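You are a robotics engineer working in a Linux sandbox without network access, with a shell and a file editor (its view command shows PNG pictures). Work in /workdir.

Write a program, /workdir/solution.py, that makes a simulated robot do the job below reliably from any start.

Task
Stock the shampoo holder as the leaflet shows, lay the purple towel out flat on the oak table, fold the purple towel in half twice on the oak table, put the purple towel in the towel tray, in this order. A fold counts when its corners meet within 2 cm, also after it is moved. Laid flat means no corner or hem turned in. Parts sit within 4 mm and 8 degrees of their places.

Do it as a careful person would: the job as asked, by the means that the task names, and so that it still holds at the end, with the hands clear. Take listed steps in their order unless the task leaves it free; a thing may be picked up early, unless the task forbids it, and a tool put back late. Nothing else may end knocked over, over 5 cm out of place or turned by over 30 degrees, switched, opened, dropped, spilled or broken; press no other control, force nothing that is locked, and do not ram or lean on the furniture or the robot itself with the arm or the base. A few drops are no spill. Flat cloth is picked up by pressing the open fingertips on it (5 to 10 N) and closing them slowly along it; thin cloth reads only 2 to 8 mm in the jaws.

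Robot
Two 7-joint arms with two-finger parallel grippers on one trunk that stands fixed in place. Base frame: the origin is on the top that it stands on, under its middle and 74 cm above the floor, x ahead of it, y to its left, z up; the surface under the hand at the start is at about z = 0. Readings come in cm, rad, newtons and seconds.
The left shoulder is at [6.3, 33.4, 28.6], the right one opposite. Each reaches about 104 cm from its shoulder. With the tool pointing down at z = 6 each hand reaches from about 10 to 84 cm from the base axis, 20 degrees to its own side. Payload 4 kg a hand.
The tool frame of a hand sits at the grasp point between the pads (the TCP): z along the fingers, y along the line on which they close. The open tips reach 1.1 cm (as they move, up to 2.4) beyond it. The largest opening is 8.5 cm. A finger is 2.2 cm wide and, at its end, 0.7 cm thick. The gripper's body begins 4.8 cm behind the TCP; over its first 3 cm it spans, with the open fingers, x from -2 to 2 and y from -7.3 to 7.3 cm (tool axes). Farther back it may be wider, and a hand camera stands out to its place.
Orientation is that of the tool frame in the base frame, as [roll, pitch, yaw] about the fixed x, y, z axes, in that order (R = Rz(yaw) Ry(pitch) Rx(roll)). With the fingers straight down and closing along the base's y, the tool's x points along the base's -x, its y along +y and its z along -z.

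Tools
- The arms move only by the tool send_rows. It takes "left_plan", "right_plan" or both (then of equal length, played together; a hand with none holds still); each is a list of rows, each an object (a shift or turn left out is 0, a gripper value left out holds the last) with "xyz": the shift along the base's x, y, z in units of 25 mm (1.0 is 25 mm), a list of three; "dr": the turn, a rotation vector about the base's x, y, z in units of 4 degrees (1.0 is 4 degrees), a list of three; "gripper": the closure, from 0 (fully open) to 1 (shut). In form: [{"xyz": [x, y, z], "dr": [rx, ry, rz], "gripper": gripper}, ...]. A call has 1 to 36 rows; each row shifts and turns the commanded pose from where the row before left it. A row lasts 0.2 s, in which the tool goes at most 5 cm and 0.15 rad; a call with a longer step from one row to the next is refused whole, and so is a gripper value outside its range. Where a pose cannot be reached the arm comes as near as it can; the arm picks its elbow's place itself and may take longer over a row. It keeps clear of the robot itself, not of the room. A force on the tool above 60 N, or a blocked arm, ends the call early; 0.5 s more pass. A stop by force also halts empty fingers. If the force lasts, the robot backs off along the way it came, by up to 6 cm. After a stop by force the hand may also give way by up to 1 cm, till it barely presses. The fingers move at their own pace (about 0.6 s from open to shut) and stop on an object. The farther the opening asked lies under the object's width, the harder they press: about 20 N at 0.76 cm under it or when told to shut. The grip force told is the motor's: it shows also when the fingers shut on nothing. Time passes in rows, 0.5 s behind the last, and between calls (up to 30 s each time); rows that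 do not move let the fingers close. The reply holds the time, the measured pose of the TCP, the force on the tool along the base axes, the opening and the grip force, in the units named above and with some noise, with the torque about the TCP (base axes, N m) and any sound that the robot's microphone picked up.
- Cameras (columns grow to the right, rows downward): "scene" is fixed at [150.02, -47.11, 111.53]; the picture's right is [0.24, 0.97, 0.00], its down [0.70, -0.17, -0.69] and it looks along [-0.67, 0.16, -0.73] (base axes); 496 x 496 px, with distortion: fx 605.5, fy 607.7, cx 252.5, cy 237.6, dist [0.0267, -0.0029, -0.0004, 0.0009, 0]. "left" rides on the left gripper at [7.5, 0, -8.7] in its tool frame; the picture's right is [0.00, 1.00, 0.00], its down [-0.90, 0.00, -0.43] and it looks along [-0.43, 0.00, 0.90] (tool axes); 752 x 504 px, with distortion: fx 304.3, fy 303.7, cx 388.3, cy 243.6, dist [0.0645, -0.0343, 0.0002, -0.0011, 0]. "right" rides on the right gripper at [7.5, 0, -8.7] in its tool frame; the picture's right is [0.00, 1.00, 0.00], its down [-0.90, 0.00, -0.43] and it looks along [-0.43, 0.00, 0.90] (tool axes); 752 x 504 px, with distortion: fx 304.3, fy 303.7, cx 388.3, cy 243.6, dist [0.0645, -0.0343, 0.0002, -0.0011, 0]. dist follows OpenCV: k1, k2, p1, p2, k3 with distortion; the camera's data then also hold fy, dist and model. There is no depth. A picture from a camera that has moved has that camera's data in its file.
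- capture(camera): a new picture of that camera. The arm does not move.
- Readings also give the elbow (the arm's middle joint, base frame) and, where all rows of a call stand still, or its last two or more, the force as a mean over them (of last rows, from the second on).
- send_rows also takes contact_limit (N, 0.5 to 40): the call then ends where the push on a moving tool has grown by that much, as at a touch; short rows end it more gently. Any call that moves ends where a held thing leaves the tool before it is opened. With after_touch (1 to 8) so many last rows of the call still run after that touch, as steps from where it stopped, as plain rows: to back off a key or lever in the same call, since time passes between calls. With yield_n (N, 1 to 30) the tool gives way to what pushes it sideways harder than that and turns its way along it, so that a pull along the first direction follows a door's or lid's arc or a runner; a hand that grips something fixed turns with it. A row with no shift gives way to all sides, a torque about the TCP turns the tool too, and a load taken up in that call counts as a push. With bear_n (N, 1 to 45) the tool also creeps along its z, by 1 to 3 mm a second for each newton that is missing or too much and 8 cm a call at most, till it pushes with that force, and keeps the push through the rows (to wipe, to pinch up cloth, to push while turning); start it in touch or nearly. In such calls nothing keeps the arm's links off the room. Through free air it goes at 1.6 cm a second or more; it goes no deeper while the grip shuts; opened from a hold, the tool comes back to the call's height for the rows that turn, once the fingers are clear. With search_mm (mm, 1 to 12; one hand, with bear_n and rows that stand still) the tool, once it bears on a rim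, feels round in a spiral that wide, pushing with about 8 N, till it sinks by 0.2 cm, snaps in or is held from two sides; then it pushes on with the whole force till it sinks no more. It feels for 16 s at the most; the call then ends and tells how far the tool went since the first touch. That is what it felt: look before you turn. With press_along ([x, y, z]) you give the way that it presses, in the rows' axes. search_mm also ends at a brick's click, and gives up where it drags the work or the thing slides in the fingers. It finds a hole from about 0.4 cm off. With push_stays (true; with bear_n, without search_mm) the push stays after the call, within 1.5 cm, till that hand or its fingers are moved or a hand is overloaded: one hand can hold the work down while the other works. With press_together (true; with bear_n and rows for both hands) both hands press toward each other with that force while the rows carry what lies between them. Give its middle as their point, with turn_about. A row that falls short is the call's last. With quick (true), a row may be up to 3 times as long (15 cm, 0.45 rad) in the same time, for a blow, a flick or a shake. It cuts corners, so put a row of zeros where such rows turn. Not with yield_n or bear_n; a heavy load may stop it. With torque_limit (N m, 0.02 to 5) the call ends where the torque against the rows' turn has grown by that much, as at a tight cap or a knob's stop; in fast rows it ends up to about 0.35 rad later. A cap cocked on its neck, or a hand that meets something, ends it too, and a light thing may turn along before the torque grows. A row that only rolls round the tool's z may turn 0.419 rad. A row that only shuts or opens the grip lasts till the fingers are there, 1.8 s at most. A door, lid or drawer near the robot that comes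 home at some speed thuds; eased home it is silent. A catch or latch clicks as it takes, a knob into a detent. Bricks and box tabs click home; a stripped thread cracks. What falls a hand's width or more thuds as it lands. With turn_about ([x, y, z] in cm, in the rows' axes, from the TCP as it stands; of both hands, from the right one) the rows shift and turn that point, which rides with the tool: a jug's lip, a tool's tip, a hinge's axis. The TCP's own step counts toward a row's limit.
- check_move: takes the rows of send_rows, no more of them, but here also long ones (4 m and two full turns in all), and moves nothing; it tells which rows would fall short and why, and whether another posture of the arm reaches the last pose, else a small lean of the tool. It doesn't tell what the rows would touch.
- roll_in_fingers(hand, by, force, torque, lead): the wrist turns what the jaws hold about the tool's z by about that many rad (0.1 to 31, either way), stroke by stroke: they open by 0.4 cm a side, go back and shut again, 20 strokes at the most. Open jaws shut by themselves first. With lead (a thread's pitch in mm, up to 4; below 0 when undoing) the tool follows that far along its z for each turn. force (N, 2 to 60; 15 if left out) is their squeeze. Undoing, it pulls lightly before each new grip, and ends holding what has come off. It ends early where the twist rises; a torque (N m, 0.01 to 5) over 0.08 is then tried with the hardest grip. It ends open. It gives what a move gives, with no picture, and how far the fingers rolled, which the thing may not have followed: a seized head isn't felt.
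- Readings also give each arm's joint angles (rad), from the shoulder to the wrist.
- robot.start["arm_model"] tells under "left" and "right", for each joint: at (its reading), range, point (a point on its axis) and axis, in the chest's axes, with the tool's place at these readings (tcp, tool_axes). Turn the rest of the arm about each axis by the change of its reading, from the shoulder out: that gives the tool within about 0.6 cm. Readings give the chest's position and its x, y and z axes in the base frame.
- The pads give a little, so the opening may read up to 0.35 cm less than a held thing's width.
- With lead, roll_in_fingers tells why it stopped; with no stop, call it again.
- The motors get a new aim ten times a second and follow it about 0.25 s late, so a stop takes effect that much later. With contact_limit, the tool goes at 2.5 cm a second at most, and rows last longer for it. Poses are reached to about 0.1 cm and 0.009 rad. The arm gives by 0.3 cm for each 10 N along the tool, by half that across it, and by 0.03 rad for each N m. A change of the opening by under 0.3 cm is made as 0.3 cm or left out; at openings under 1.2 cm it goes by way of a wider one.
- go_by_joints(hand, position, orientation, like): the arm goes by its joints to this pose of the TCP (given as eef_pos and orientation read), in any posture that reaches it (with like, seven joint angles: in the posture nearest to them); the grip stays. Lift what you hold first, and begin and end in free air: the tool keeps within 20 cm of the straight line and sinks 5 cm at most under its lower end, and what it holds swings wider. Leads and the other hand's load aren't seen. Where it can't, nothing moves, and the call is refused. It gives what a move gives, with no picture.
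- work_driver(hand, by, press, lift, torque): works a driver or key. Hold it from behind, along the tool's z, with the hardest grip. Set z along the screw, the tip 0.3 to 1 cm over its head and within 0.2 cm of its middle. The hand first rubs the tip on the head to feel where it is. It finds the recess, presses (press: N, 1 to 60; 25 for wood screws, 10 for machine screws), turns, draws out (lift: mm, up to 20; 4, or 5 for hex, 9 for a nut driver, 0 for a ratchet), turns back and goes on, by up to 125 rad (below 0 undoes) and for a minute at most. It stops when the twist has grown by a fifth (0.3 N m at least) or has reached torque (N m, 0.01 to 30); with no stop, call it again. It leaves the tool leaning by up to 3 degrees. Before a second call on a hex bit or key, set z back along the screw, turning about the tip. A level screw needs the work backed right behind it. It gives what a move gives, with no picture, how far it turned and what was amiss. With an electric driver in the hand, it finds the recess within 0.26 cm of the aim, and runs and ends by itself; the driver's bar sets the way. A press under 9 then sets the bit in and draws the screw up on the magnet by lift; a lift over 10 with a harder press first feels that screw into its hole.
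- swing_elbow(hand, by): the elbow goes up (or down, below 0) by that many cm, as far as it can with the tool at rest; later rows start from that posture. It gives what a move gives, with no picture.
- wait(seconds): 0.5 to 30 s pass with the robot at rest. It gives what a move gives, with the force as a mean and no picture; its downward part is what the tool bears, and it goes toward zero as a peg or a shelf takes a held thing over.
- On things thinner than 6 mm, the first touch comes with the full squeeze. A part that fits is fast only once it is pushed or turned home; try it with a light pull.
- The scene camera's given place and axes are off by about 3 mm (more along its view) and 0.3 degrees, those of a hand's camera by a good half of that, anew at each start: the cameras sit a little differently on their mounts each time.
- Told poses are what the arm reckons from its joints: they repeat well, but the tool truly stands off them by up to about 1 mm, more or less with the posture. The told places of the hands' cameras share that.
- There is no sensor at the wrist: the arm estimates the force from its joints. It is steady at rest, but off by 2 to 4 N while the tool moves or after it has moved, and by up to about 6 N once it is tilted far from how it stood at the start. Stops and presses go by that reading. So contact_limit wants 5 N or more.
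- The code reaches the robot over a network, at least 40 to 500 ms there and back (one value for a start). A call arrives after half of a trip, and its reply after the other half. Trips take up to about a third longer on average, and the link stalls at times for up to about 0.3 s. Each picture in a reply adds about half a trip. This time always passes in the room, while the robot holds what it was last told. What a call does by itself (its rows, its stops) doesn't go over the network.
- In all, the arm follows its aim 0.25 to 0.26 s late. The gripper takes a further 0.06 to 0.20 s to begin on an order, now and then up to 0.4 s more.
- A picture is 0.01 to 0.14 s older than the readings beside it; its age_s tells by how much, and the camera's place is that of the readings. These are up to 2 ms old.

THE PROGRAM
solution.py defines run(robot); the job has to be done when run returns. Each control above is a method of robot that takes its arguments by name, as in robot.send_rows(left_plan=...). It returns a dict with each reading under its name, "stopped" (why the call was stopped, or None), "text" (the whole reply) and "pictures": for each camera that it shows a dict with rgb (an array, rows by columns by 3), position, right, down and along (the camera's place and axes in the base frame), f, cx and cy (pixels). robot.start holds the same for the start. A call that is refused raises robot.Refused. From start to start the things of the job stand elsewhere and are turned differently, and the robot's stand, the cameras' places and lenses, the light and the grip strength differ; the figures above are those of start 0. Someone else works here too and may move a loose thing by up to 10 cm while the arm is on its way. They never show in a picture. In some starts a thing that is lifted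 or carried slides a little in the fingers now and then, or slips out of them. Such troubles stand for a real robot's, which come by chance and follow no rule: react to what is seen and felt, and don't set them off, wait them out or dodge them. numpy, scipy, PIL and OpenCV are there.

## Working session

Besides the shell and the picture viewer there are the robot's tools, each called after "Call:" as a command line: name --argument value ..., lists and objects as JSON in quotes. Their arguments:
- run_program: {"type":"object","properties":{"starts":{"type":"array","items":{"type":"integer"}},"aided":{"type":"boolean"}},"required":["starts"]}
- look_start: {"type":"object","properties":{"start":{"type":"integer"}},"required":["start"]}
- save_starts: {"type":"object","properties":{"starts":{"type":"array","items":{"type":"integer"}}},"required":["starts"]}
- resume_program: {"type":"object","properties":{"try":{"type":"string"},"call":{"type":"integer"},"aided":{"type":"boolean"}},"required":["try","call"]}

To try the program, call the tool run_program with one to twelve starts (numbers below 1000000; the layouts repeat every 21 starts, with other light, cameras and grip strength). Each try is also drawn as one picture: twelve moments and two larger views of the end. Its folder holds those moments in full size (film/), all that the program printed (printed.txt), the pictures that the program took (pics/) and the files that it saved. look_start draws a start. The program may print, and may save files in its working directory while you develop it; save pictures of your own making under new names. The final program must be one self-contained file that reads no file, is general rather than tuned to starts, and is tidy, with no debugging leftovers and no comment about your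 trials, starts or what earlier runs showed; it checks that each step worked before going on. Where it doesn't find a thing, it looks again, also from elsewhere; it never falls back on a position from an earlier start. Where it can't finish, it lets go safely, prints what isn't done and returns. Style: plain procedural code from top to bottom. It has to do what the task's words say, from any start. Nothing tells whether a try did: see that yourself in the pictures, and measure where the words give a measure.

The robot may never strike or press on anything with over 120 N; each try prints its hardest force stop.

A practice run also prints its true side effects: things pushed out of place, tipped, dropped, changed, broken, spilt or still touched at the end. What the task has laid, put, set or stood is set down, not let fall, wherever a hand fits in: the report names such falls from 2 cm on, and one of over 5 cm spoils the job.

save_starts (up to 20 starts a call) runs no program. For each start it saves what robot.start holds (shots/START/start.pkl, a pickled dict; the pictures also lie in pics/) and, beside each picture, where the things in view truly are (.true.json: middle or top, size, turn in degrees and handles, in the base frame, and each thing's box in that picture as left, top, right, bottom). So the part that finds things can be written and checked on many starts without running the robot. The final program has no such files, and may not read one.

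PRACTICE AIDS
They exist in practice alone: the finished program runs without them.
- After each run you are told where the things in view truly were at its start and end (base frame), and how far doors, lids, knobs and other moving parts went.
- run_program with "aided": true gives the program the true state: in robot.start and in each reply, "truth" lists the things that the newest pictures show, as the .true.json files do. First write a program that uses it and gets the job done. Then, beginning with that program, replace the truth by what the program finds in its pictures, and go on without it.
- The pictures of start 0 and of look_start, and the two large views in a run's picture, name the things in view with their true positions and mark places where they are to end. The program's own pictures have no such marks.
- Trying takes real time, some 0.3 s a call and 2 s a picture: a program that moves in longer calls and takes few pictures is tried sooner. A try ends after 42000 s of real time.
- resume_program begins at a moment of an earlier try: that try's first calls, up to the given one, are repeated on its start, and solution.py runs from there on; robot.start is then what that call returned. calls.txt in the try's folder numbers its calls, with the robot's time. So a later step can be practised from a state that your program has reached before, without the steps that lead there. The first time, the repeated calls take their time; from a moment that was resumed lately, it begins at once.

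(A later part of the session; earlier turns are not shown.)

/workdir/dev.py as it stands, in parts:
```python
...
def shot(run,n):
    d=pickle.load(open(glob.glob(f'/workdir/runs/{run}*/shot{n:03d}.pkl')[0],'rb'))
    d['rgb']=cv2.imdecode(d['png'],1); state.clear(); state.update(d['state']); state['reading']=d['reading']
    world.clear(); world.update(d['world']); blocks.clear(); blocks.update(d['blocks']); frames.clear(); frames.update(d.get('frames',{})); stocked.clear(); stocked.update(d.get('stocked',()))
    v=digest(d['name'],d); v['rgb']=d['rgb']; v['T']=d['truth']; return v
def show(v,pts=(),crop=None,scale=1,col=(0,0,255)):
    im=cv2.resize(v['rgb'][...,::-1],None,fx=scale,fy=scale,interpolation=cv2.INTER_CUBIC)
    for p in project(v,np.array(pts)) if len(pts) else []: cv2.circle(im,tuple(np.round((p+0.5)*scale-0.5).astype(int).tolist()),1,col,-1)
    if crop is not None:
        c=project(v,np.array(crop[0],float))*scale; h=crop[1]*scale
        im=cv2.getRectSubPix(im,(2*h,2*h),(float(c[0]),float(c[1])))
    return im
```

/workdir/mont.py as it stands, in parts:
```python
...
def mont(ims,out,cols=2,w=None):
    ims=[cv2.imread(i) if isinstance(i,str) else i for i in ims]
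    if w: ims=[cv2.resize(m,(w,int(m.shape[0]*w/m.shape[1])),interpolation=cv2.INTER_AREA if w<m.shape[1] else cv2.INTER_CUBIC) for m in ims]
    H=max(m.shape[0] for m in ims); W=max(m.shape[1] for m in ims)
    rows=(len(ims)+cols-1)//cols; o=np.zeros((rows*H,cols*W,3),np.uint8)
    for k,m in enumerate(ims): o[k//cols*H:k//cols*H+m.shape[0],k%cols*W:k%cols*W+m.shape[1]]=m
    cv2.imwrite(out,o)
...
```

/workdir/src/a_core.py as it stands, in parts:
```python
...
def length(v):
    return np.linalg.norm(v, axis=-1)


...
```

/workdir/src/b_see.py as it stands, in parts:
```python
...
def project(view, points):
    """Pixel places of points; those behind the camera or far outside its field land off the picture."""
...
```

```bash
cd /workdir && cat src/c_stock.py; cat src/z_dev.py; cat exp/s3.py; cat build.sh
```

```text
# ---------------------------------------------------------------- stocking the holder

def fit_holder(view, place):
    view = without(view, ['leaflet', 'holder'] + list(PARTS))
    return fit_place([view], 'dark', place, at_height(rectangle(HOLDER), PLATE), 1.5, 0.18)


def locate_holder(hand):
    """Notes exactly where the holder stands, and returns a view from straight above it."""
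    for _ in range(4):
        before = world['holder']
        view = look_down(hand, before, 29)
        place, quality = fit_holder(view, before)
        log('holder', r1(place, 2), r1(quality, 2), TRUTH['shampoo holder']['centre'], TRUTH['shampoo holder']['yaw'])
        if quality < 0.45:
            views = [view, look_down(hand, before + (*random.normal(0, 5, 2), 0), 42)]
            nearby = length(GRID - before[:2]) < 25
            place = find_rectangle(from_above(views, 'dark')[0] * nearby, from_above(views, 'oak')[1] * nearby, HOLDER, 2.0)[0]
            place[2] = before[2] + wrap(2 * (place[2] - before[2])) / 2
        note('holder', place)
        if quality >= 0.45 and length(place[:2] - before[:2]) < 2:
            return view
    raise Trouble('the holder was not found')


def calibrate(hand):
    """Looks at the holder from four sides, to learn how the camera sits and which way round the holder is."""
    locate_holder(hand)
    views, rows, seen = [], [np.eye(5)[2:] * 0.1], [np.zeros(3)]
    outline = polygon_outline(at_height(rectangle(HOLDER), PLATE), 0.4)
    for turn, tilt in ((0.9, -0.05), (2.4, -0.45), (3.9, -0.05), (5.4, -0.45)):
        headings = bearing(world['holder'][:2] - SHOULDER[hand][:2]) + turn + np.arange(-0.45, 0.5, 0.15)
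        view = look_down(hand, world['holder'], 29, headings=headings, tilts=(tilt, -0.25, -0.5 - tilt))
        place, quality = fit_holder(view, world['holder'])
        if quality > 0.45 and length(place[:2] - world['holder'][:2]) < 1:
            frame = at_height(place, 0.0), turned(place[2] * UP)
            view = without(view, ['leaflet'] + list(PARTS))
            seen.append(fit_outline([without(view, ['holder'])], 'dark', frame, outline, np.eye(6)[:3], 0.3, 0.18)[0][0])
            rows.append(np.c_[np.eye(3)[:, :2], -view['axes'].T])
            views.append((view, place))
    if len(views) < 3:
        raise Trouble('the holder was not seen well')
    solution = np.linalg.lstsq(np.vstack(rows), np.concatenate(seen), rcond=None)[0]
    log('calib', hand, r1(solution, 2), r1(np.std(np.vstack(rows) @ solution - np.concatenate(seen)), 3))
    state['mount', hand] = solution[2:]
    label = np.array([(x, y, PLATE) for x in np.linspace(-1.4, 1.4, 20) for y in (-6.55, -6.35, -6.15)])
    light = [sum(np.prod(sample(view, 'light', placed(place + (0, 0, flip), label)), 0).mean() for view, place in views)
             for flip in (0, np.pi)]
    log('label', r1(light, 2))
    note('holder', (*solution[:2], world['holder'][2] + np.pi * np.argmax(light)))


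def in_seat(name, frame):
    return frame[1][2, 2] > 0.995 and length(frame[0] - at_height(seat(name), PLATE)) < 0.5


def search_part(hand, name):
    """Finds a part that may have been moved, or may lie or lean, from views all round it."""
    place, score = spot_part([look_down(hand, frames[name][0], 36)], name)
    if score < 0.12:
        place, score = spot_part(tour(), name)
    views = [look_down(hand, place + 11 * direction(angle), 28) for angle in np.arange(4) * np.pi / 2 + random.random()]
    part, views = PARTS[name], [without(view, ['leaflet']) for view in views]
    cells = GRID[length(GRID - place) < 12]
    points = np.concatenate([at_height(cells, height) for height in np.arange(0.5, 11)])
    values, seen = np.moveaxis([sample(view, part['colour'], points) for view in views], 1, 0)
    agreement = (values * seen).sum(0) / (seen.sum(0) + 1)
    if agreement.max() < 0.35:
        raise Trouble(f'the {name} was not found')
    centre = points[agreement > 0.85 * agreement.max()].mean(0)
    best = (-np.inf, None)
    for azimuth, lean in [(0, 0)] + [(azimuth, lean) for lean in (0.5, 1.1, 1.6, 2.2) for azimuth in HEADINGS[::2]]:
        rotation = turned(azimuth * UP) @ turned((0, lean, 0))
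        start = centre - np.mean(part['coloured']) * rotation[:, 2], rotation
        freedoms = np.vstack([np.eye(6)[:3], np.c_[np.zeros((2, 3)), rotation.T[:2]]])
        (origin, rotation), quality = fit_part(views, name, start, freedoms, 2.0)
        values, seen = np.moveaxis([sample(view, part['colour'], origin + np.outer(part['coloured'], rotation[:, 2]))
                                    for view in views], 1, 0)
        score = quality + 0.5 * (values * seen).sum() / (seen.sum() + 0.1)
        best = max(best, (score, (origin, rotation)), key=lambda fit: fit[0])
    origin, rotation = frame = best[1]
    log('search', name, r1(best[0], 2), r1(centre), r1(origin, 2), r1(rotation[:, 2], 2), 'centre', r1(origin + rotation[:, 2] * part['sections'][-1][2] / 2), tr(name))
    if rotation[2, 2] > 0.993:
        levels = [0.0] if within(world['holder'], HOLDER, origin) < -1 else [PLATE, part['ring'][1]]
        frame = fit_part(views, name, upright(origin, min(levels, key=lambda level: abs(level - origin[2]))), SLIDE, 0.6)[0]
    note_part(name, frame)
    (stocked.add if in_seat(name, frame) else stocked.discard)(name)


def locate_part(hand, name):
    """Notes exactly where a part is."""
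    for _ in range(4):
        origin, rotation = frames[name]
        if rotation[2, 2] < 1:
            return
        view = look_down(hand, origin, origin[2] + PARTS[name]['sections'][-1][2] + 17)
        frame, quality = fit_crown(view, name, fit_part([view], name, frames[name], SLIDE)[0])
        log('nadir', r1(frame[0], 2), r1(quality, 2), tr(name))
        if quality < 0.55:
            search_part(hand, name)
        else:
            note_part(name, frame)
            if length(frame[0] - origin) < 1.5:
                return
    raise Trouble(f'the {name} was not seen well')


def grip_position(name, frame, rotation):
    """Where the TCP is when the pads hold a part."""
    width, height = PARTS[name]['grip']
    return frame[0] + height * frame[1][:, 2] - (fingertip(width) - 1.1) * rotation[..., 2]


def rise_to_clear(name):
    """How far above its grip the hand must be for the fingertips to clear a part."""
    return max(PARTS[name]['sections'][-1][2] - PARTS[name]['grip'][1], 2.0) + 3.0


def grip_room(hand, name, frame, rotations, gap):
    """How roomy each way of holding a part is, on the straight way down to it; below 0 it does not work."""
    positions = grip_position(name, frame, rotations) + np.linspace(0, 10, 6)[:, None, None] * UP
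    path = positions, np.broadcast_to(rotations, (6, *rotations.shape))
    free = clearance(hand, path, PARTS[name]['grip'][0] + gap, ignore=[name, 'towel'], alone=True).min(0)
    reach = slack(hand, *path).min(0)
    return np.minimum(free, 3.0) + np.minimum(reach, 4.0) / 2 - 20 * (np.maximum(0.1 - free, 0) + np.maximum(-reach, 0))


def frame_to_grip(name):
    """A part's frame; for one that lies, a frame that leans by just as much as the hand is to turn it."""
    (origin, rotation), height = frames[name], PARTS[name]['grip'][1]
    lean = np.arccos(np.clip(rotation[2, 2], -1, 1))
    if lean < 0.9:
        return frames[name]
    pads = np.maximum(origin + height * rotation[:, 2], (-np.inf, -np.inf, 1.9))
    rotation = turned(bearing(rotation[:, 2]) * UP) @ turned((0, min(lean - PARTS[name]['settles'], 1.55), 0))
    return pads - height * rotation[:, 2], rotation


def plan_part(name, target, hands=HANDS):
    """The best hand and rotations with which to take a part and stand it on a point, and whether they work."""
    frame = frame_to_grip(name)
    axis = frame[1][:, 2]
    lean, best = np.arccos(np.clip(axis[2], -1, 1)), (-np.inf,)
    for hand in hands:
        for tilt in np.arange(-1.5, 0.8, 0.15):
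            takes = puts = np.array([tool(heading, tilt) for heading in HEADINGS])
            if lean > 0:
                takes = np.array([tool(bearing(axis), tilt - lean), tool(bearing(axis) + np.pi, tilt + lean)])
            take = grip_room(hand, name, frame, takes, 2.4)
            put = grip_room(hand, name, (target, np.eye(3)), puts, 1.6)
            works = min(take.max(), put.max()) > 0
            score = take.max() + put.max() - 3 * abs(tilt) + 3 * (('mount', hand) in state) + 20 * works
            score += random.normal(0, min(state['setbacks'], 2))
            if score > best[0]:
                best = (score, hand, takes[np.argmax(take)], puts[np.argmax(put)], works, tilt, take.max(), put.max())
    log('plan', name, best[1], best[4], r1(best[5:], 2), r1([heading_of(best[2]), heading_of(best[3])]))
    return best[1:5]


def free_spots(name, near):
    """Some bare places on the table with room for a part and the hand, the nearest first."""
    cells = at_height(GRID[::8, ::8].reshape(-1, 2), 0.0)
    boxes = stand_boxes() + [box for thing in blocks if thing != name for box in blocks[thing]]
    free = (within(world['table'], TABLE, cells) > 9) & (box_distance(cells, boxes) > 8) & (within(world['tray'], TRAY, cells) < 0)
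    return sorted(cells[free], key=lambda cell: length(cell[:2] - near[:2]))[:40:4]


def view_in_hand(hand):
    """A view of the hand's camera, in the tool frame."""
    view, (position, rotation) = look(hand), pose(hand)
    return dict(view, position=(view['position'] - position) @ rotation, axes=view['axes'] @ rotation)


def follow_slide(name, held, before, after):
    """The frame of a held part after it may have slid, from matching its looks in two views."""
    origin, rotation = held
    rays = np.stack(np.meshgrid(np.arange(-0.3, 0.3, 0.01), np.arange(-0.3, 0.6, 0.01), 1.0), -1).reshape(-1, 3) @ before['axes']
    depths = np.arange(6.0, 22.0, 0.1)
    inside = in_sections((before['position'] - origin + depths[:, None, None] * rays) @ rotation, PARTS[name]['sections'], 0.15)
    skin = (before['position'] + depths[inside.argmax(0), None] * rays)[inside.any(0)]
    skin = skin[sample(before, 'edge', skin)[1] > 0]
    pads = origin + PARTS[name]['grip'][1] * rotation[:, 2]

    def moved(points, change):
        return pads + (change[0], 0, change[1]) + (points - pads) @ turned((0, change[2] / 4, 0)).T

    def pattern(view, points):
        values = np.array([sample(view, layer, points)[0] for layer in ('edges', 'colour')])
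        return unit(values - values.mean(1, keepdims=True))

    def mismatch(change):
        return 0.05 * length(change) - (wanted * pattern(after, moved(skin, change))).sum()

    change = np.zeros(3)
    for blur in (6.0, 3.0, 1.5):
        for view in (before, after):
            view['edges'] = cv2.GaussianBlur(np.sqrt(view['edge']), (0, 0), blur)
            view['colour'] = cv2.GaussianBlur(view[PARTS[name]['colour']], (0, 0), blur)
        wanted, simplex = pattern(before, skin), change + np.eye(4)[:, 1:] * blur / 8
        change = optimize.minimize(mismatch, change, method='Nelder-Mead',
                                   options=dict(initial_simplex=simplex, xatol=0.02, fatol=0.001)).x
    log('slide', r1(change, 2), r1([mismatch(np.zeros(3)), mismatch(change)], 2))
    if length(change) < 0.35 or mismatch(np.zeros(3)) - mismatch(change) < 0.4:
        return held
    return moved(origin, change), turned((0, change[2] / 4, 0)) @ rotation


def pick_part(hand, name, rotation):
    """Grips a part and lifts it a little; returns its frame in the tool frame and a view of it there."""
    frame, width = frame_to_grip(name), PARTS[name]['grip'][0]
    position = grip_position(name, frame, rotation)
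    travel(hand, (position + rise_to_clear(name) * UP, rotation), width + 2.4)
    seen, quality = fit_part([look(hand)], name, frames[name], SLIDE, 1.0)
    log('pre', r1(seen[0] - frames[name][0], 2), r1(quality, 2), tr(name))
    if quality < 0.3 or length(seen[0] - frames[name][0]) > 0.7:
        raise Trouble(f'the {name} is no longer where it was')
    if not move({hand: [(position, rotation)]}, 0.5, contact_limit=8):
        raise Trouble(f'the fingers met something on the way down to the {name}')
    set_opening([hand], width - 0.9)
    log('grip', opening(hand), rel(hand, name))
    if abs(opening(hand) - width + 0.1) > 0.45:
        raise Trouble(f'the {name} is not in the fingers')
    position, rotation = pose(hand)
    held = (frame[0] - position) @ rotation, rotation.T @ frame[1]
    held[0][1] = -PARTS[name]['grip'][1] * held[1][1, 2]
    view = view_in_hand(hand)
    if not move({hand: [(position + 4 * UP, rotation)]}, 1.5):
        raise Trouble(f'the {name} slipped')
    return held, view


def standing(held, foot, rotation):
    """The pose, near to a rotation, in which a held part stands upright on a point."""
    axis = rotation @ held[1][:, 2]
    rotation = turned(np.cross(axis, UP)) @ rotation
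    return foot - rotation @ held[0], rotation


def bring_part(hand, name, held, view, target, rotation):
    """Carries a held part over a point and lowers it till it touches; returns its frame in the hand."""
    load = np.array([(*(held[0] + height * held[1][:, 2]), 0, radius) for radius, bottom, top in PARTS[name]['sections']
                     for height in np.arange(bottom + radius / 2, top + radius / 2, 1.5)])
    low, high = (standing(held, at_height(target, height), rotation) for height in (5.0, 14.0))
    try:
        travel(hand, low, load=load, ignore=[name], step=2.5)
    except Trouble:
        if not holds(hand, name):
            raise
        travel(hand, high, load=load, ignore=[name], step=2.5)
        move({hand: [low]}, 1.5)
    held = follow_slide(name, held, view, view_in_hand(hand))
    log('hover', rel(hand, name), r1(held[0] + held[1][:, 2] * PARTS[name]['sections'][-1][2] / 2, 2), r1(target, 2), true_seat(name))
    if holds(hand, name) and move({hand: [standing(held, at_height(target, 4.0), rotation)]}, 1.0):
        move({hand: [standing(held, target - 0.7 * UP, rotation)]}, 0.25, contact_limit=6)
    if not holds(hand, name):
        raise Trouble(f'the {name} slipped')
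    return held


def holds(hand, name):
    return abs(opening(hand) - PARTS[name]['grip'][0] + 0.1) < 0.5


def release_part(hand, name):
    set_opening([hand], PARTS[name]['grip'][0] + 1.6)
    position, rotation = pose(hand)
    move({hand: [(position + rise_to_clear(name) * UP, rotation)]}, 2.0)


def stock_part(hand, name):
    """Takes a part to its seat; one that lies or is awkward to hold is stood on a bare place instead."""
    locate_part(hand, name)
    if name in stocked:
        return
    lying = frames[name][1][2, 2] < np.cos(0.9)
    for target in ([] if lying else [at_height(seat(name), PLATE)]) + free_spots(name, frames[name][0]):
        _, take, put, works = plan_part(name, target, [hand])
        if works:
            break
    else:
        raise Trouble(f'there is no room to take the {name}')
    held, view = pick_part(hand, name, take)
    now = bring_part(hand, name, held, view, target, put)

    def sunk():
        return (pose(hand)[0] + pose(hand)[1] @ now[0])[2] < (PLATE + PARTS[name]['ring'][1]) / 2

    log('down', r1(pose(hand)[0] + pose(hand)[1] @ now[0], 2), r1(force(hand)), rel(hand, name))
    if target[2] > 0 and not sunk():
        call('send_rows', **{hand + '_plan': [{}] * 3}, bear_n=8, search_mm=7, press_along=[0, 0, -1])
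        log('SEARCH', r1(pose(hand)[0] + pose(hand)[1] @ now[0], 2), r1(force(hand)), rel(hand, name))
        if not sunk():
            move({hand: [(pose(hand)[0] + 3 * UP, pose(hand)[1])]}, 1.0)
            target = max(free_spots(name, target), key=lambda spot: grip_room(hand, name, upright(spot), put[None], 1.6)[0])
            bring_part(hand, name, held, view, target, put)
    release_part(hand, name)
    note_part(name, upright(target, target[2]))
    log('left', tr(name), true_seat(name))
    if target[2] > 0:
        stocked.add(name)
        state['setbacks'] = 0
    elif lying:
        search_part(hand, name)


def recover_part(hand, name):
    """After a mishap: sets down what the hand may still hold, draws back and looks for the part."""
    position, rotation = pose(hand)
    if holds(hand, name):
        move({hand: [(at_height(position, 1.5), rotation)]}, 0.5, contact_limit=6)
    if position[2] < 24:
        release_part(hand, name)
        note_part(name, upright(position))
    blocks.pop(name, None)
    search_part(hand, name)


def stock_holder():
    """Seats the parts in the leaflet's order, checking all that are seated each time."""
    hand = 'right'
    for _ in range(16):
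        name = next((name for name in PARTS if name not in stocked), None)
        if name:
            lying = frames[name][1][2, 2] < np.cos(0.9)
            hand = plan_part(name, free_spots(name, frames[name][0])[0] if lying else at_height(seat(name), PLATE))[0]
        try:
            park(other(hand))
            if ('mount', hand) not in state:
                calibrate(hand)
            view = locate_holder(hand)
            fits = {part: fit_crown(view, part, frames[part]) for part in stocked}
            log('check', [(r1(length(frame[0] - frames[part][0]), 2), r1(quality, 2)) for part, (frame, quality) in fits.items()])
            for part, (frame, quality) in fits.items():
                if quality < 0.35 or not in_seat(part, frame):
                    search_part(hand, part)
        except Trouble as trouble:
            log('TROUBLE', trouble)
            straighten(hand, overhead(hand, *SURVEY[0]))
            continue
        if len(stocked) == len(PARTS):
            return
        name = next(name for name in PARTS if name not in stocked)
        try:
            stock_part(hand, name)
        except Trouble as trouble:
            log('TROUBLE', trouble, tr(name))
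            state['setbacks'] += 1
            recover_part(hand, name)
    raise Trouble('a part would not go into its seat')


# ---- development hooks
import builtins, pickle, time, traceback
_log = open('log.txt', 'a')
import collections
TRUTH = collections.defaultdict(lambda: collections.defaultdict(lambda: None))
def log(*a):
    builtins.print(f"[{state.get('reading', {}).get('clock', 0):.0f}]", *a, file=_log); _log.flush()
def r1(v, n=1): return np.round(np.array(v, float), n).tolist()
_call = call
def call(control, **arguments):
    r = _call(control, **arguments)
    state['calls'] = state.get('calls', 0) + 1
    for t in r.get('truth') or []: TRUTH[t['name']] = t
    if control != 'check_move':
        for l in r['text'].split('\n'):
            k = l.split(':')[0]
            if not (k in ('clock', 'chest position', 'chest axes', 'taken', 'stops so far', 'hardest press of base, trunk or arm so far') or k.split('_', 1)[-1] in ('eef_pos', 'orientation', 'force', 'torque', 'width', 'finger_force', 'joint angles', 'elbow', 'mean force') or 'joints allow' in k or control == 'capture'):
                log('   >', state['calls'], l[:200])
    return r
TN = {'shampoo bottle': 'small shampoo bottle', 'rinse bottle': 'small rinse bottle', 'tonic bottle': 'scalp tonic bottle', 'mask tub': 'small mask tub', 'scalp brush': 'scalp brush'}
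def tr(name):
    t = TRUTH.get(TN.get(name, name), {})
    return [t.get('centre')] + [(k, v) for k, v in t.items() if k not in ('name', 'centre', 'box', 'size', 'yaw')]
def true_seat(name):
    t = TRUTH.get('shampoo holder')
    return state.get('aided') and r1(placed(np.array([*t['centre'][:2], np.radians(t['yaw'])]), PARTS[name]['seat']), 2)
_digest = digest
def digest(camera, picture):
    v = _digest(camera, picture)
    state['shots'] = n = state.get('shots', 0) + 1
    keep = {k: picture[k] for k in picture if k != 'rgb'}
    pickle.dump(dict(keep, name=camera, png=cv2.imencode('.png', np.asarray(picture['rgb']))[1], truth={k: dict(v) for k, v in TRUTH.items()}, world=dict(world), blocks=dict(blocks), frames=dict(frames), stocked=set(stocked),
                     state={k: x for k, x in state.items() if k not in ('robot', 'reading')},
                     reading={k: x for k, x in state['reading'].items() if k not in ('pictures', 'truth')}), open(f'shot{n:03d}.pkl', 'wb'))
    log('   shot', n, camera, 'call', state.get('calls'))
    return v
def rel(hand, name):
    if not state.get('aided'): return None
    call('check_move', left_plan=[{}])
    P, R = pose(hand)
    return r1((np.array(TRUTH[TN[name]]['centre']) - P) @ R, 2), tr(name)
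import collections
INJECT = True
_play = play
def play(paths, widths=None, **options):
    import inspect
    hand = next(iter(paths))
    fr = inspect.stack()[1].frame
    if INJECT and fr.f_code.co_name == 'travel' and fr.f_locals.get('load') is not None:
        name = fr.f_locals['ignore'][0]
        if name not in state.setdefault('dropped', set()) and rng.random() < 0.45:
            state['dropped'].add(name)
            P, R = paths[hand]; n = max(1, int(len(P) * rng.uniform(0.4, 1.15)))
            w = PARTS[name]['grip'][0]
            ws = np.where(np.arange(len(P)) >= n - 2, w + 0.8, w - 0.9)
            _play({hand: (P[:n], R[:n])}, ws[:n]); set_opening([hand], w + 0.9)
            log('INJECT drop', name, n, len(P), r1(pose(hand)[0]), rel(hand, name))
            return False
    return _play(paths, widths, **options)
def run(robot):
    global rng
    state.update(robot=robot, reading=robot.start, setbacks=0, aided=bool(robot.start.get('truth')))
    rng = np.random.default_rng(int(abs(robot.start['left_eef_pos'][0]) * 1000 + robot.start['pictures']['scene']['rgb'].sum() % 1000))
    for t in robot.start.get('truth') or []: TRUTH[t['name']] = t
    try:
        for h in HANDS: straighten(h, overhead(h, *SURVEY[0]))
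        survey()
        stock_holder()
        log('DONE')
    except Exception: log(traceback.format_exc())
#!/bin/bash
cd /workdir; cat src/[a-e]_*.py src/z_dev.py "$@" > solution.py; python3 -m py_compile solution.py && wc -l solution.py
```

```bash
cd /workdir && cat exp/base.py; ls exp; cat exp/e7.py; cat exp/e10.py
```

```text
import time, json
import numpy as np, cv2
from scipy.spatial.transform import Rotation as Rot, Slerp

HANDS=('left','right')
G={}
def take(r):
    G['s']=r
    return r
def pos(h): return np.array(G['s'][h+'_eef_pos'],float)
def rot(h): return Rot.from_euler('xyz',G['s'][h+'_orientation']).as_matrix()
def width(h): return G['s'][h+'_width']
def down(psi,tilt=0.0):
    R=np.array([[-1,0,0],[0,1,0],[0,0,-1.0]])
    return Rot.from_euler('z',psi).as_matrix()@Rot.from_euler('y',-tilt).as_matrix()@R
def heading(R):
    return np.arctan2(-R[0,1],R[1,1])
SH={'left':np.array([6.0,33.0]),'right':np.array([6.0,-33.0])}
def azim(h,p): d=p[:2]-SH[h]; return np.arctan2(d[1],d[0])
def wrap(a): return (a+np.pi)%(2*np.pi)-np.pi
def rows_between(poses):
    out=[]
    for (p0,R0),(p1,R1) in zip(poses,poses[1:]):
        out.append({'xyz':[float(v) for v in (p1-p0)/2.5],'dr':[float(v) for v in np.degrees(Rot.from_matrix(R1@R0.T).as_rotvec())/4]})
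    return out
def seg(p0,R0,p1,R1,n,turn=None):
    out=[]
    if turn is None: turn=0
    Rz=lambda a:Rot.from_euler('z',a).as_matrix()
    rv=Rot.from_matrix(Rz(-turn)@R1@R0.T).as_rotvec()
    for i in range(1,n+1):
        t=i/n
        out.append((p0+(p1-p0)*t,Rz(turn*t)@Rot.from_rotvec(rv*t).as_matrix()@R0))
    return out
def move(goals,step=4.0,grip=None,turn=None,**kw):
    robot=G['robot']; n=1; turn=turn or {}
    goals={h:(np.array(p,float),rot(h) if R is None else R) for h,(p,R) in goals.items()}
    for h,(p,R) in goals.items():
        t=turn.get(h,0)
        ang=abs(t)+Rot.from_matrix(Rot.from_euler('z',-t).as_matrix()@R@rot(h).T).magnitude()
        n=max(n,int(np.ceil(np.linalg.norm(p-pos(h))/step)),int(np.ceil(ang/0.14)))
    plans={h:rows_between([(pos(h),rot(h))]+seg(pos(h),rot(h),p,R,n,turn.get(h))) for h,(p,R) in goals.items()}
    if grip is not None:
        for h in plans: plans[h][0]['gripper']=float(grip)
    for i in range(0,n,36):
        r=take(robot.send_rows(**{h+'_plan':v[i:i+36] for h,v in plans.items()},**kw))
        if r['stopped']: print('stopped',r['stopped']); break
    return r
def rel(h):
    q=G['s'][h+'_joint angles'][6]
    return np.pi+(-q if h=='left' else q)
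def go(h,p,psi,tilt=0.0,**kw):
    p=np.array(p,float)
    now=azim(h,pos(h))+rel(h); now+=wrap(heading(rot(h))-now)
    goal=azim(h,p)+(psi-azim(h,p))%(2*np.pi)
    return move({h:(p,down(psi,tilt))},turn={h:goal-now},**kw)
def grip(hs,g,n=1,**kw):
    if isinstance(hs,str): hs=[hs]
    return take(G['robot'].send_rows(**{h+'_plan':[{'gripper':float(g)}]*n for h in hs},**kw))
def show(tag,h=None):
    s=G['s']
    for k in ([h] if h else HANDS):
        print(f"{tag} t={s['clock']} real={time.time()-G['t0']:.0f} {k} p={s[k+'_eef_pos']} o={s[k+'_orientation']} F={s[k+'_force']} w={s[k+'_width']} gf={s[k+'_finger_force']} q={s[k+'_joint angles']} stop={s['stopped']} pics={list(s.get('pictures',{}))}")
def cap(c):
    r=G['robot'].capture(camera=c)
    for t in r.get('truth',[]) or []:
        G.setdefault('T',{})[t['name']]=t
        if t['name']=='purple towel': print('   towel',c,{k:v for k,v in t.items() if k not in('name','box')})
    return r['pictures'][c]
def init(robot):
    G['robot']=robot; G['t0']=time.time(); take(robot.start)
    tr=robot.start.get('truth') or []
    G['T']={t['name']:t for t in tr}
def ext(w):
    s=(w/2-0.6)/5.7
    return 2.4-5.7*(1-np.sqrt(1-s*s))
def G_of(w): return float(np.clip(1-w/8.5,0,1))
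def pinch(h,xy,psi,w=4.0,force=7,n=8,z0=2.0):
    robot=G['robot']
    go(h,[xy[0],xy[1],z0+ext(w)+4],psi,grip=G_of(w))
    go(h,[xy[0],xy[1],z0+ext(w)],psi); show('above',h)
    take(robot.send_rows(**{h+'_plan':[{'xyz':[0,0,-0.1]}]*int(z0/0.25+2)},contact_limit=5)); show('touch',h)
    take(robot.send_rows(**{h+'_plan':[{}]*2+[{'gripper':float(g)} for g in np.linspace(G_of(w),1,n)]+[{}]*2},bear_n=force)); show('shut',h)
def own(c='scene'):
    cap(c); return np.array(G['T']['purple towel']['own_corners'])
def path(plans,step=3.0,**kw):
    """plans: hand -> list of (p,R) waypoints"""
    robot=G['robot']; seq={h:[(pos(h),rot(h))] for h in plans}
    for k in range(len(next(iter(plans.values())))):
        n=1
        for h in plans:
            p0,R0=seq[h][-1]; p,R=plans[h][k]; R=R0 if R is None else R
            n=max(n,int(np.ceil(np.linalg.norm(np.array(p)-p0)/step)),int(np.ceil(Rot.from_matrix(R@R0.T).magnitude()/0.14)))
        for h in plans:
            p0,R0=seq[h][-1]; p,R=plans[h][k]; R=R0 if R is None else R
            seq[h]+=seg(p0,R0,np.array(p,float),R,n)
    rows={h:rows_between(v) for h,v in seq.items()}; n=len(next(iter(rows.values())))
    for i in range(0,n,36):
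        r=take(robot.send_rows(**{h+'_plan':v[i:i+36] for h,v in rows.items()},**kw))
        if r['stopped']: print('stopped',r['stopped']); break
def lean(h,p,psi,a):
    az=azim(h,np.array(p,float))
    return Rot.from_rotvec(a*np.array([np.sin(az),-np.cos(az),0])).as_matrix()@down(psi)
import builtins
_log=open('log.txt','a')
def print(*a):
    builtins.print(*a,file=_log); _log.flush()
def show(tag,h=None):
    s=G['s']
    for k in ([h] if h else HANDS):
        print(f"{tag} t={s['clock']} {k} p={s[k+'_eef_pos']} F={s[k+'_force']} w={s[k+'_width']} gf={s[k+'_finger_force']} {'STOP '+s['stopped'][:60] if s['stopped'] else ''}")
def cap(c):
    r=G['robot'].capture(camera=c)
    for t in r.get('truth',[]) or []:
        G.setdefault('T',{})[t['name']]=t
        if t['name']=='purple towel': print('   towel',c,t['own_corners'],t['top_z'],t['lies_open'])
    return r['pictures'][c]
def unit(v): v=np.array(v,float); return v/np.linalg.norm(v)
def facing(h,p,d):
    """heading with closing axis along d, wrist near the middle of its range"""
    a=np.arctan2(d[1],d[0])+np.pi/2; az=azim(h,np.array(p))
    return min((a,a+np.pi),key=lambda x:abs(wrap(x-az-np.pi)))
def scoop(h,edge,d,w=4.0,out=0.5,ztip=0.15,roll=0.0,n=8,psi=None,tilt=0.0):
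    """edge: point on the edge; d: inward unit direction"""
    robot=G['robot']; d=np.array([d[0],d[1],0.]); e=np.array([edge[0],edge[1],0.])
    c=e+d*(w/2-out)
    if psi is None: psi=facing(h,c,d)
    R=Rot.from_rotvec(-roll*np.cross([0,0,1],d)).as_matrix()@down(psi,tilt)
    at=lambda ww,z:c+np.array([0,0,z+1.1*abs(np.sin(tilt))])-R[:,2]*ext(ww)
    go(h,at(w,6),psi,tilt,grip=G_of(w))
    move({h:(at(w,1.5),R)})
    cmd=pos(h); rows=[]
    for ww,z in [(w,0.9),(w,0.5),(w,ztip),(w,ztip)]:
        p=at(ww,z); rows.append({'xyz':list((p-cmd)/2.5)}); cmd=p
    take(robot.send_rows(**{h+'_plan':rows})); show('press',h); rows=[]
    for ww in list(np.linspace(w,0,n+1)[1:])+[0,0]:
        p=at(max(ww,0.5),ztip); rows.append({'xyz':list((p-cmd)/2.5),'gripper':G_of(ww)}); cmd=p
    take(robot.send_rows(**{h+'_plan':rows})); show('shut',h)
def take(r):
    G['s']=r
    for l in r['text'].split('\n'):
        k=l.split(':')[0]
        if not (k in('clock','chest position','chest axes') or k.split('_',1)[-1] in ('eef_pos','orientation','force','torque','width','finger_force','joint angles','elbow') or 'joints allow' in k): print('      >',l[:260])
    return r
def take(r):
    G['s']=r
    for l in r['text'].split('\n'):
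        k=l.split(':')[0]
        if not (k in('clock','chest position','chest axes','taken') or k.split('_',1)[-1] in ('eef_pos','orientation','force','torque','width','finger_force','joint angles','elbow','mean force') or 'joints allow' in k): print('      >',l[:260])
    return r
def tc(): 
    r=G['robot'].check_move(left_plan=[{}])
    for t in r.get('truth',[]):
        if t['name']=='purple towel': G['T'][t['name']]=t
    return np.array(G['T']['purple towel']['own_corners'])
def nip(spec,w=4.0,out=0.5,ztip=0.1,roll=0.0,n=4,anchor=1.0,tilt=0.0):
    """spec: hand -> (edge point, inward direction[, psi])"""
    robot=G['robot']; F={}
    for h,sp in spec.items():
        d=np.array([sp[1][0],sp[1][1],0.]); e=np.array([sp[0][0],sp[0][1],0.]); c=e+d*(w/2-out)
        psi=sp[2] if len(sp)>2 else facing(h,c,d)
        R=Rot.from_rotvec(-roll*np.cross([0,0,1],d)).as_matrix()@down(psi,tilt)
        F[h]=(c,d,R,psi)
    def at(h,ww,z):
        c,d,R,psi=F[h]
        return c+d*anchor*(w-ww)/2+np.array([0,0,z+1.1*abs(np.sin(tilt))+(ww/2+0.7)*abs(np.sin(roll))])-R[:,2]*ext(ww)
    for h in F: go(h,at(h,w,5),F[h][3],tilt,grip=G_of(w))
    move({h:(at(h,w,1.5),F[h][2]) for h in F})
    plan={}
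    for h in F:
        cmd=pos(h); rows=[]
        for ww,z,g in [(w,0.8,w),(w,0.4,w),(w,ztip,w),(w,ztip,w)]+[(max(x,0.5),ztip,x) for x in list(np.linspace(w,0,n+1)[1:])+[0]]:
            p=at(h,ww,z); rows.append({'xyz':list((p-cmd)/2.5),'gripper':G_of(g)}); cmd=p
        plan[h+'_plan']=rows
    take(robot.send_rows(**plan))
    for h in F: show('shut',h)
def gaps(C):
    return ' '.join(f"{i}{j}:{np.round(C[i]-C[j],1).tolist()}" for i,j in ((0,1),(3,2),(0,3),(1,2)))
def fold_path(P,d,L,H,zend,n=10):
    out=[]
    for t in np.linspace(0,np.pi,n+1)[1:]:
        s=(1-np.cos(t))/2; s=0.5*s+0.5*t/np.pi
        out.append((P+np.array([*(d*L*s),H*np.sin(t)+zend*s]),None))
    return out
def clamp(h,e,d,w=6.0,out=1.0,zo=0.0,r0=0.25,r1=0.4,n=6,psi=None,anchor=1.0):
    robot=G['robot']; d=np.array([d[0],d[1],0.]); e=np.array([e[0],e[1],0.]); inner=e+d*(w*np.cos(r0)-out)
    if psi is None: psi=facing(h,e,d)
    def at(ww,z):
        r=r1+(r0-r1)*ww/w; ww=max(ww,0.8)
        R=Rot.from_rotvec(-r*np.cross([0,0,1],d)).as_matrix()@down(psi)
        mid=inner-d*(ww/2*np.cos(r)+(1-anchor)*(w-ww)/2)+np.array([0,0,z+(ww/2+0.7)*np.sin(r)])
        return mid-R[:,2]*ext(ww),R
    go(h,at(w,6)[0],psi,grip=G_of(w)); move({h:at(w,2.5)})
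    ps=[(pos(h),rot(h))]+[at(w,z) for z in (1.5,0.7,zo,zo)]
    take(robot.send_rows(**{h+'_plan':rows_between(ps)})); show('press',h)
    ws=list(np.linspace(w,0,n+1)[1:])+[0]
    rows=rows_between([ps[-1]]+[at(x,zo) for x in ws])
    for r,x in zip(rows,ws): r['gripper']=G_of(x)
    take(robot.send_rows(**{h+'_plan':rows})); show('shut',h)
    return psi
base.py
e1.py
e10.py
e11.py
e2.py
e3.py
e4.py
e5.py
e6.py
e7.py
e8.py
e9.py
s1.py
s2.py
s3.py
def run(robot):
    init(robot); C=own()
    e=unit(C[3,:2]-C[0,:2]); d=np.array([-e[1],e[0]])
    nip({'left':(C[0,:2]+e*1.8,d),'right':(C[3,:2]-e*1.8,d,np.arctan2(d[1],d[0])-np.pi/2)},w=3,out=0.5,n=3)
    P={h:pos(h) for h in HANDS}; tgt={'left':C[1,:2]+e*1.8-d*1.5,'right':C[2,:2]-e*1.8-d*1.5}
    path({h:fold_path(P[h],unit(tgt[h]-P[h][:2]),np.linalg.norm(tgt[h]-P[h][:2]),9,1.0) for h in HANDS},step=2); show('laid'); print(gaps(tc())); cap('scene'); cap('left')
    grip(HANDS,G_of(5)); print(gaps(tc())); cap('left')
    path({h:[(pos(h)+[0,0,8],None)] for h in HANDS}); C=own(); print(gaps(C)); cap('left'); cap('right'); print('F1 done',G['s']['clock'])
    go('right',[50,-15,25],np.pi)
    a=(C[0,:2]+C[1,:2])/2; b=(C[2,:2]+C[3,:2])/2; e=unit(b-a)
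    a=a-d*6.2; b=b-d*6.2
    nip({'left':(a,e)},w=4.5,out=0.7,n=4,ztip=0.2); cap('left')
    P=pos('left'); t=b-e*2.5
    path({'left':fold_path(P,unit(t-P[:2]),np.linalg.norm(t-P[:2]),15,2.0,14)},step=2); show('laid','left'); print(gaps(tc())); cap('scene'); cap('left')
    grip('left',G_of(6)); print(gaps(tc()))
    path({'left':[(pos('left')+[0,0,8],None)]}); C=own(); print(gaps(C)); cap('left')
    go('left',[44,18,15],np.pi,-0.2); cap('left')
def run(robot):
    init(robot); C=tc(); mode=MODE
    take(robot.wait(seconds=0.5))
    go('right',[50,-30,30],np.pi)
    print(mode)
    e,d=np.array([46.5,1.6]),unit([0,1])
    psi=clamp('left',e,d,w=mode[0],out=1.0,zo=mode[1],r0=mode[2],r1=mode[3]); cap('left'); print(gaps(tc()))
    P=pos('left')
    path({'left':[(P+[*(d*2),5],down(psi)),(P+[*(d*9),16],None),(P+[*(d*14),22],None)]},step=2); show('hang','left'); print(gaps(tc())); cap('scene')
    go('left',[60,35.2,26],psi+np.pi/2,step=2); print(gaps(tc()))
    R=lean('left',[80,35,0],psi+np.pi/2,0.3)
    path({'left':[([58,35.2,22],None),([61,35.2,18],None),([72,35.2,10],R),([77,35.2,4.8],None)]},step=1.5); show('laid','left'); print(gaps(tc())); cap('left')
    grip('left',G_of(6)); print(gaps(tc()))
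    path({'left':[(pos('left')+[-3,0,10],None)]}); C=own(); print(gaps(C)); cap('left')
```

```bash
cd /workdir && cat dev.py mont.py tab.py sv.py lg.sh; ls runs; ls shots/0 shots/0/pics; cat shots/0/pics/*scene*.true.json | head -80
```

```text
import pickle,glob,sys,time
import os
_src=''.join(open('/workdir/src/'+f).read() for f in sorted(os.listdir('/workdir/src')) if f[0] in 'abcde' and f.endswith('.py'))
exec(_src)
from mont import mont
def log(*a): print(*a)
def r1(v,n=1): return np.round(np.array(v,float),n).tolist()
TN={'shampoo bottle':'small shampoo bottle','rinse bottle':'small rinse bottle','tonic bottle':'scalp tonic bottle','mask tub':'small mask tub','scalp brush':'scalp brush'}
def shot(run,n):
    d=pickle.load(open(glob.glob(f'/workdir/runs/{run}*/shot{n:03d}.pkl')[0],'rb'))
    d['rgb']=cv2.imdecode(d['png'],1); state.clear(); state.update(d['state']); state['reading']=d['reading']
    world.clear(); world.update(d['world']); blocks.clear(); blocks.update(d['blocks']); frames.clear(); frames.update(d.get('frames',{})); stocked.clear(); stocked.update(d.get('stocked',()))
    v=digest(d['name'],d); v['rgb']=d['rgb']; v['T']=d['truth']; return v
def show(v,pts=(),crop=None,scale=1,col=(0,0,255)):
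    im=cv2.resize(v['rgb'][...,::-1],None,fx=scale,fy=scale,interpolation=cv2.INTER_CUBIC)
    for p in project(v,np.array(pts)) if len(pts) else []: cv2.circle(im,tuple(np.round((p+0.5)*scale-0.5).astype(int).tolist()),1,col,-1)
    if crop is not None:
        c=project(v,np.array(crop[0],float))*scale; h=crop[1]*scale
        im=cv2.getRectSubPix(im,(2*h,2*h),(float(c[0]),float(c[1])))
    return im
import sys,cv2,numpy as np
def mont(ims,out,cols=2,w=None):
    ims=[cv2.imread(i) if isinstance(i,str) else i for i in ims]
    if w: ims=[cv2.resize(m,(w,int(m.shape[0]*w/m.shape[1])),interpolation=cv2.INTER_AREA if w<m.shape[1] else cv2.INTER_CUBIC) for m in ims]
    H=max(m.shape[0] for m in ims); W=max(m.shape[1] for m in ims)
    rows=(len(ims)+cols-1)//cols; o=np.zeros((rows*H,cols*W,3),np.uint8)
    for k,m in enumerate(ims): o[k//cols*H:k//cols*H+m.shape[0],k%cols*W:k%cols*W+m.shape[1]]=m
    cv2.imwrite(out,o)
if __name__=='__main__':
    cols=int(sys.argv[1]); w=int(sys.argv[2]); ims=[]
    for f in sys.argv[3:]:
        m=cv2.imread(f); cv2.putText(m,f.split('/')[-1][:-4],(5,20),0,0.6,(0,255,255),2); ims.append(m)
    mont(ims,'/workdir/v/m.png',cols,w or None)
import json,pickle,numpy as np,glob
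def truth(s):
    d={}
    for c in ('scene','left','right'):
        for t in json.load(open(f'shots/{s}/pics/000_{c}.true.json'))['things']:
            d.setdefault(t['name'],t)
    return d
if __name__=='__main__':
  for s in range(0,23):
    d=truth(s); st=pickle.load(open(f'shots/{s}/start.pkl','rb'))
    print('==',s,'L',st['left_eef_pos'],'R',st['right_eef_pos'],'cam',st['pictures']['scene']['position'], st['pictures']['scene']['rgb'].shape, st['pictures']['left']['f'])
    print('   ',' | '.join(f"{k.replace('shampoo holder','H').replace('small ','').replace('scalp ','')[:9]} {(v.get('centre') or v.get('top'))[:2]} {v.get('yaw','')}" for k,v in d.items()))
    t=d['purple towel']; print('    ',t['own_corners'],t['top_z'],t['lies_open'])
  for s in (1,2): print([v for k,v in truth(s).items() if 'tray' in k or 'table' in k])
import pickle,cv2,numpy as np,glob
def survey(s):
    shots,T=pickle.load(open(glob.glob(f'runs/*_start{s}/survey.pkl')[0],'rb'))
    for c in shots: c['rgb']=cv2.imdecode(c['rgb'],1)
    return shots,T
#!/bin/bash
# lg.sh RUN PATTERN WIDTH
for d in runs/$1*; do echo == $d; grep -E "$2" $d/log.txt | sed "s/'foot_top_z', //; s/'tilt', /t/" | cut -c1-${3:-200}; done
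003_start1
004_start1
005_start1
006_start1
006_start10
006_start12
006_start8
007_start10
008_start10
009_start10
010_start10
011_start10
012_start10
013_start10
014_start10
015_start10
016_start10
017_start10
018_start10
019_start23
019_start42
019_start43
019_start45
019_start46
019_start47
019_start48
019_start49
019_start50
019_start51
019_start52
020_start53
020_start54
020_start55
020_start56
021_start57
021_start58
021_start59
021_start60
021_start61
021_start62
021_start63
021_start64
021_start65
021_start66
022_start67
022_start68
022_start69
022_start70
023_start68
023_start69
023_start70
023_start71
023_start72
023_start73
shots/0:
pics
start.pkl

shots/0/pics:
000_left.json
000_left.png
000_left.true.json
000_right.json
000_right.png
000_right.true.json
000_scene.json
000_scene.png
000_scene.true.json
{"time_s": 0.0, "things": [{"name": "shampoo holder", "centre": [52.1, -43.3, 1.5], "size": [17.6, 14.0, 3.0], "yaw": 18.0, "tilt": 0, "foot_top_z": [0.0, 3.0], "box": [131, 231, 214, 303]}, {"name": "small shampoo bottle", "centre": [47.0, -20.2, 5.8], "size": [3.8, 3.8, 11.5], "yaw": -91.0, "tilt": 0, "foot_top_z": [0.0, 11.5], "box": [252, 199, 267, 241]}, {"name": "small rinse bottle", "centre": [83.6, -37.1, 5.8], "size": [3.8, 3.8, 11.5], "yaw": -33.0, "tilt": 0, "foot_top_z": [0.0, 11.5], "box": [214, 337, 233, 381]}, {"name": "scalp tonic bottle", "centre": [71.3, -24.8, 5.8], "size": [3.8, 3.8, 11.5], "yaw": -2.0, "tilt": 0, "foot_top_z": [0.0, 11.5], "box": [257, 278, 276, 322]}, {"name": "small mask tub", "centre": [71.7, -48.1, 2.1], "size": [4.9, 4.9, 4.2], "yaw": 42.0, "tilt": 0, "foot_top_z": [0.0, 4.2], "box": [151, 317, 175, 346]}, {"name": "scalp brush", "centre": [57.2, -13.7, 2.4], "size": [5.2, 5.2, 4.7], "yaw": 52.0, "tilt": 0, "foot_top_z":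 [0.0, 4.7], "box": [285, 243, 306, 268]}, {"name": "purple towel", "centre": [29.9, -10.4, 2.1], "corners": [[28.2, 0.0, 1.3], [15.5, -11.2, 1.3], [16.5, -20.4, 0.3], [42.1, -7.8, 2.4]], "top_z": 6.4, "own_corners": [[32.3, -7.9, 0.3], [40.0, -11.4, 2.7], [38.8, -13.5, 4.5], [15.0, -20.2, 0.8]], "lies_open": 0.31, "box": [233, 151, 316, 212]}, {"name": "oak table", "top": [28.8, -22.1, 0.0], "size": [119.0, 73.5], "yaw": 135.0}, {"name": "shampoo holder leaflet", "centre": [34.9, -60.6, 13.3], "size": [42.0, 19.3, 26.5], "yaw": 129.0, "tilt": 0, "foot_top_z": [0.0, 26.5], "box": [-7, 97, 178, 299]}]}
```

```bash
cd /workdir && cat maps.py; cat > t_tw.py <<'E'
from dev import *
ims=[]
for s in range(57,67):
    best=None
    for n in range(1,11):
        v=shot(f'021_start{s}',n)
        T=v['T']['purple towel']
        if not T: continue
        c=np.array(T['centre'],float)
        d=length((v['position']-c)[:2])
        p=project(v,c)
        if p[0]>60 and p[0]<690 and p[1]>60 and p[1]<400 and (best is None or d<best[0]): best=(d,v,T)
    d,v,T=best
    im=show(v,T['own_corners'],crop=(T['centre'],130),scale=2,col=(0,255,255))
    cv2.putText(im,f"{s} {T['lies_open']} {T['top_z']}",(5,20),0,0.7,(0,255,255),2)
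    ims.append(im)
mont(ims,'v/m.png',5,380)
E
python3 t_tw.py
```

```text
import numpy as np,cv2
from tab import truth
from mont import mont
def layout(s):
    d=truth(s)
    if s+21<40:
        for k,v in truth(s+21).items(): d.setdefault(k,v)
    return d
def box(c,yaw,a,b):
    t=np.radians(yaw); e=np.array([np.cos(t),np.sin(t)]); f=np.array([-e[1],e[0]])
    return np.array([np.array(c[:2])+i*a/2*e+j*b/2*f for i,j in((1,1),(1,-1),(-1,-1),(-1,1))])
if __name__=='__main__':
  ims=[]
  for s in range(21):
    d=layout(s); im=np.full((340,290,3),255,np.uint8)
    P=lambda p:np.round(np.stack([(np.array(p)[...,0]+42)*2,(82-np.array(p)[...,1])*2-0],-1)).astype(np.int32)
    for k,v in d.items():
        c=v.get('centre') or v.get('top')
        if k=='oak table': cv2.polylines(im,[P(box(c,v['yaw'],119,73.5))],1,(0,120,200))
        elif 'tray' in k: cv2.polylines(im,[P(box(c,v['yaw'],20,29))],1,(90,90,90))
        elif 'leaflet' in k: cv2.polylines(im,[P(box(c,v['yaw'],42,19.3))],1,(200,0,0))
        elif 'holder' in k: cv2.fillPoly(im,[P(box(c,v['yaw'],17.6,14))],(0,0,0))
        elif 'towel' in k:
            cv2.polylines(im,[P(v['own_corners'])],1,(200,0,200)); cv2.circle(im,tuple(P(c).tolist()),20,(200,0,200))
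        else: cv2.circle(im,tuple(P(c).tolist()),5,(0,150,0),-1)
    for p in((6,33),(6,-33),(0,0)): cv2.circle(im,tuple(P(p).tolist()),10,(0,0,255),-1)
    for p in((6,33),(6,-33)): cv2.circle(im,tuple(P(p).tolist()),140,(180,180,255),1)
    cv2.putText(im,str(s),(5,20),0,0.7,(0,0,0),2); ims.append(im)
  mont(ims,'v/m.png',7)
```

View /workdir/v/m.png

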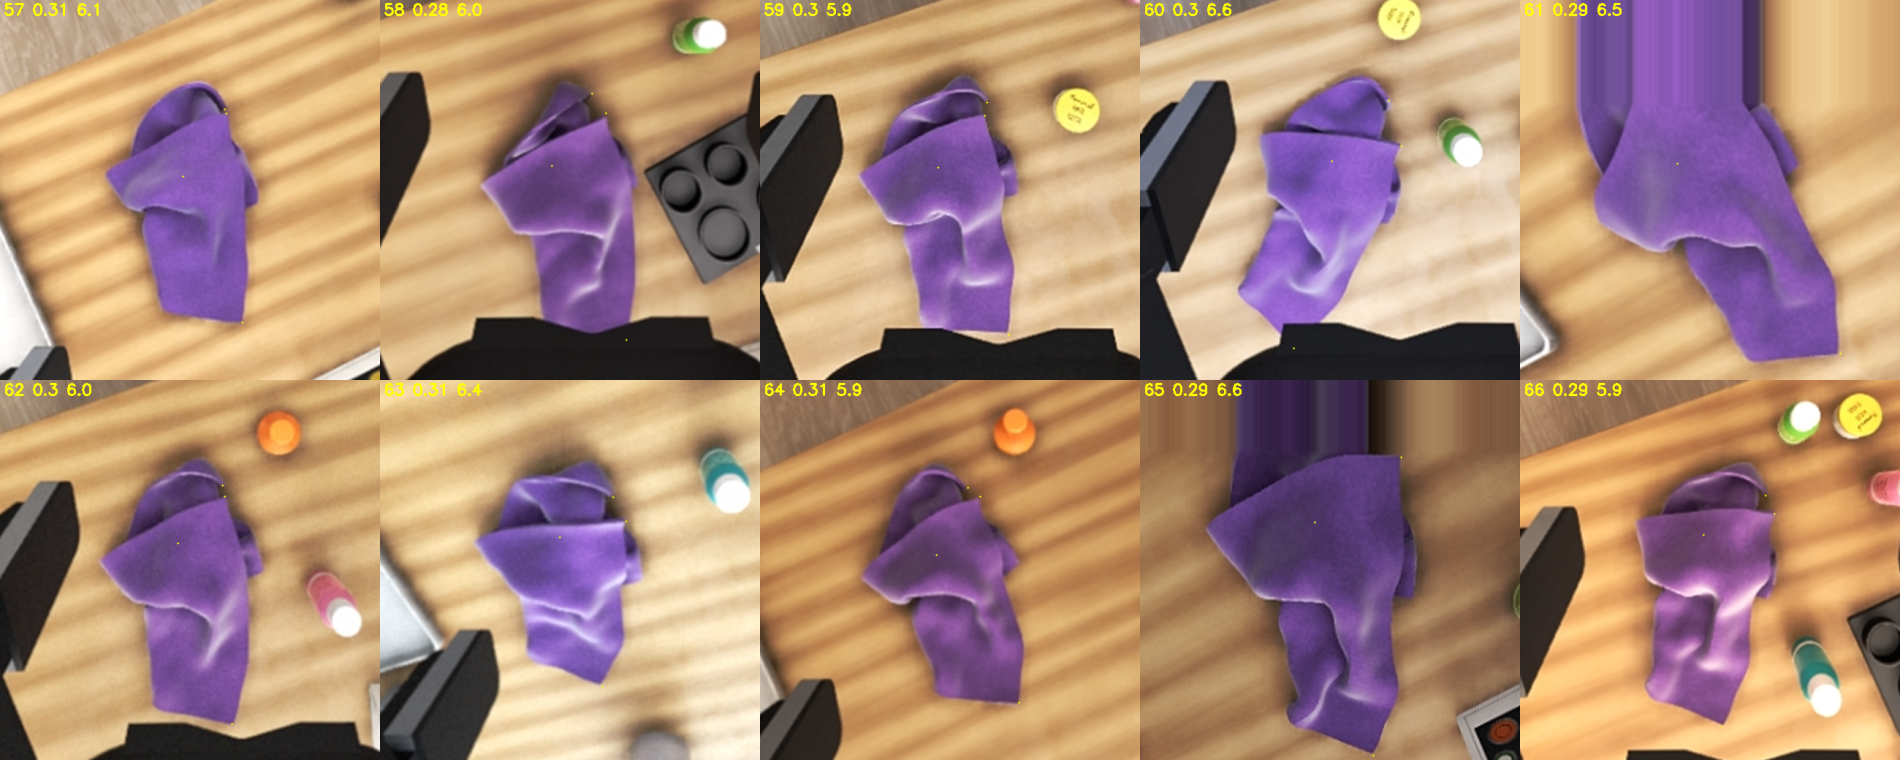

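```bash
cd /workdir && python3 maps.py
```

```text
(no output)
```

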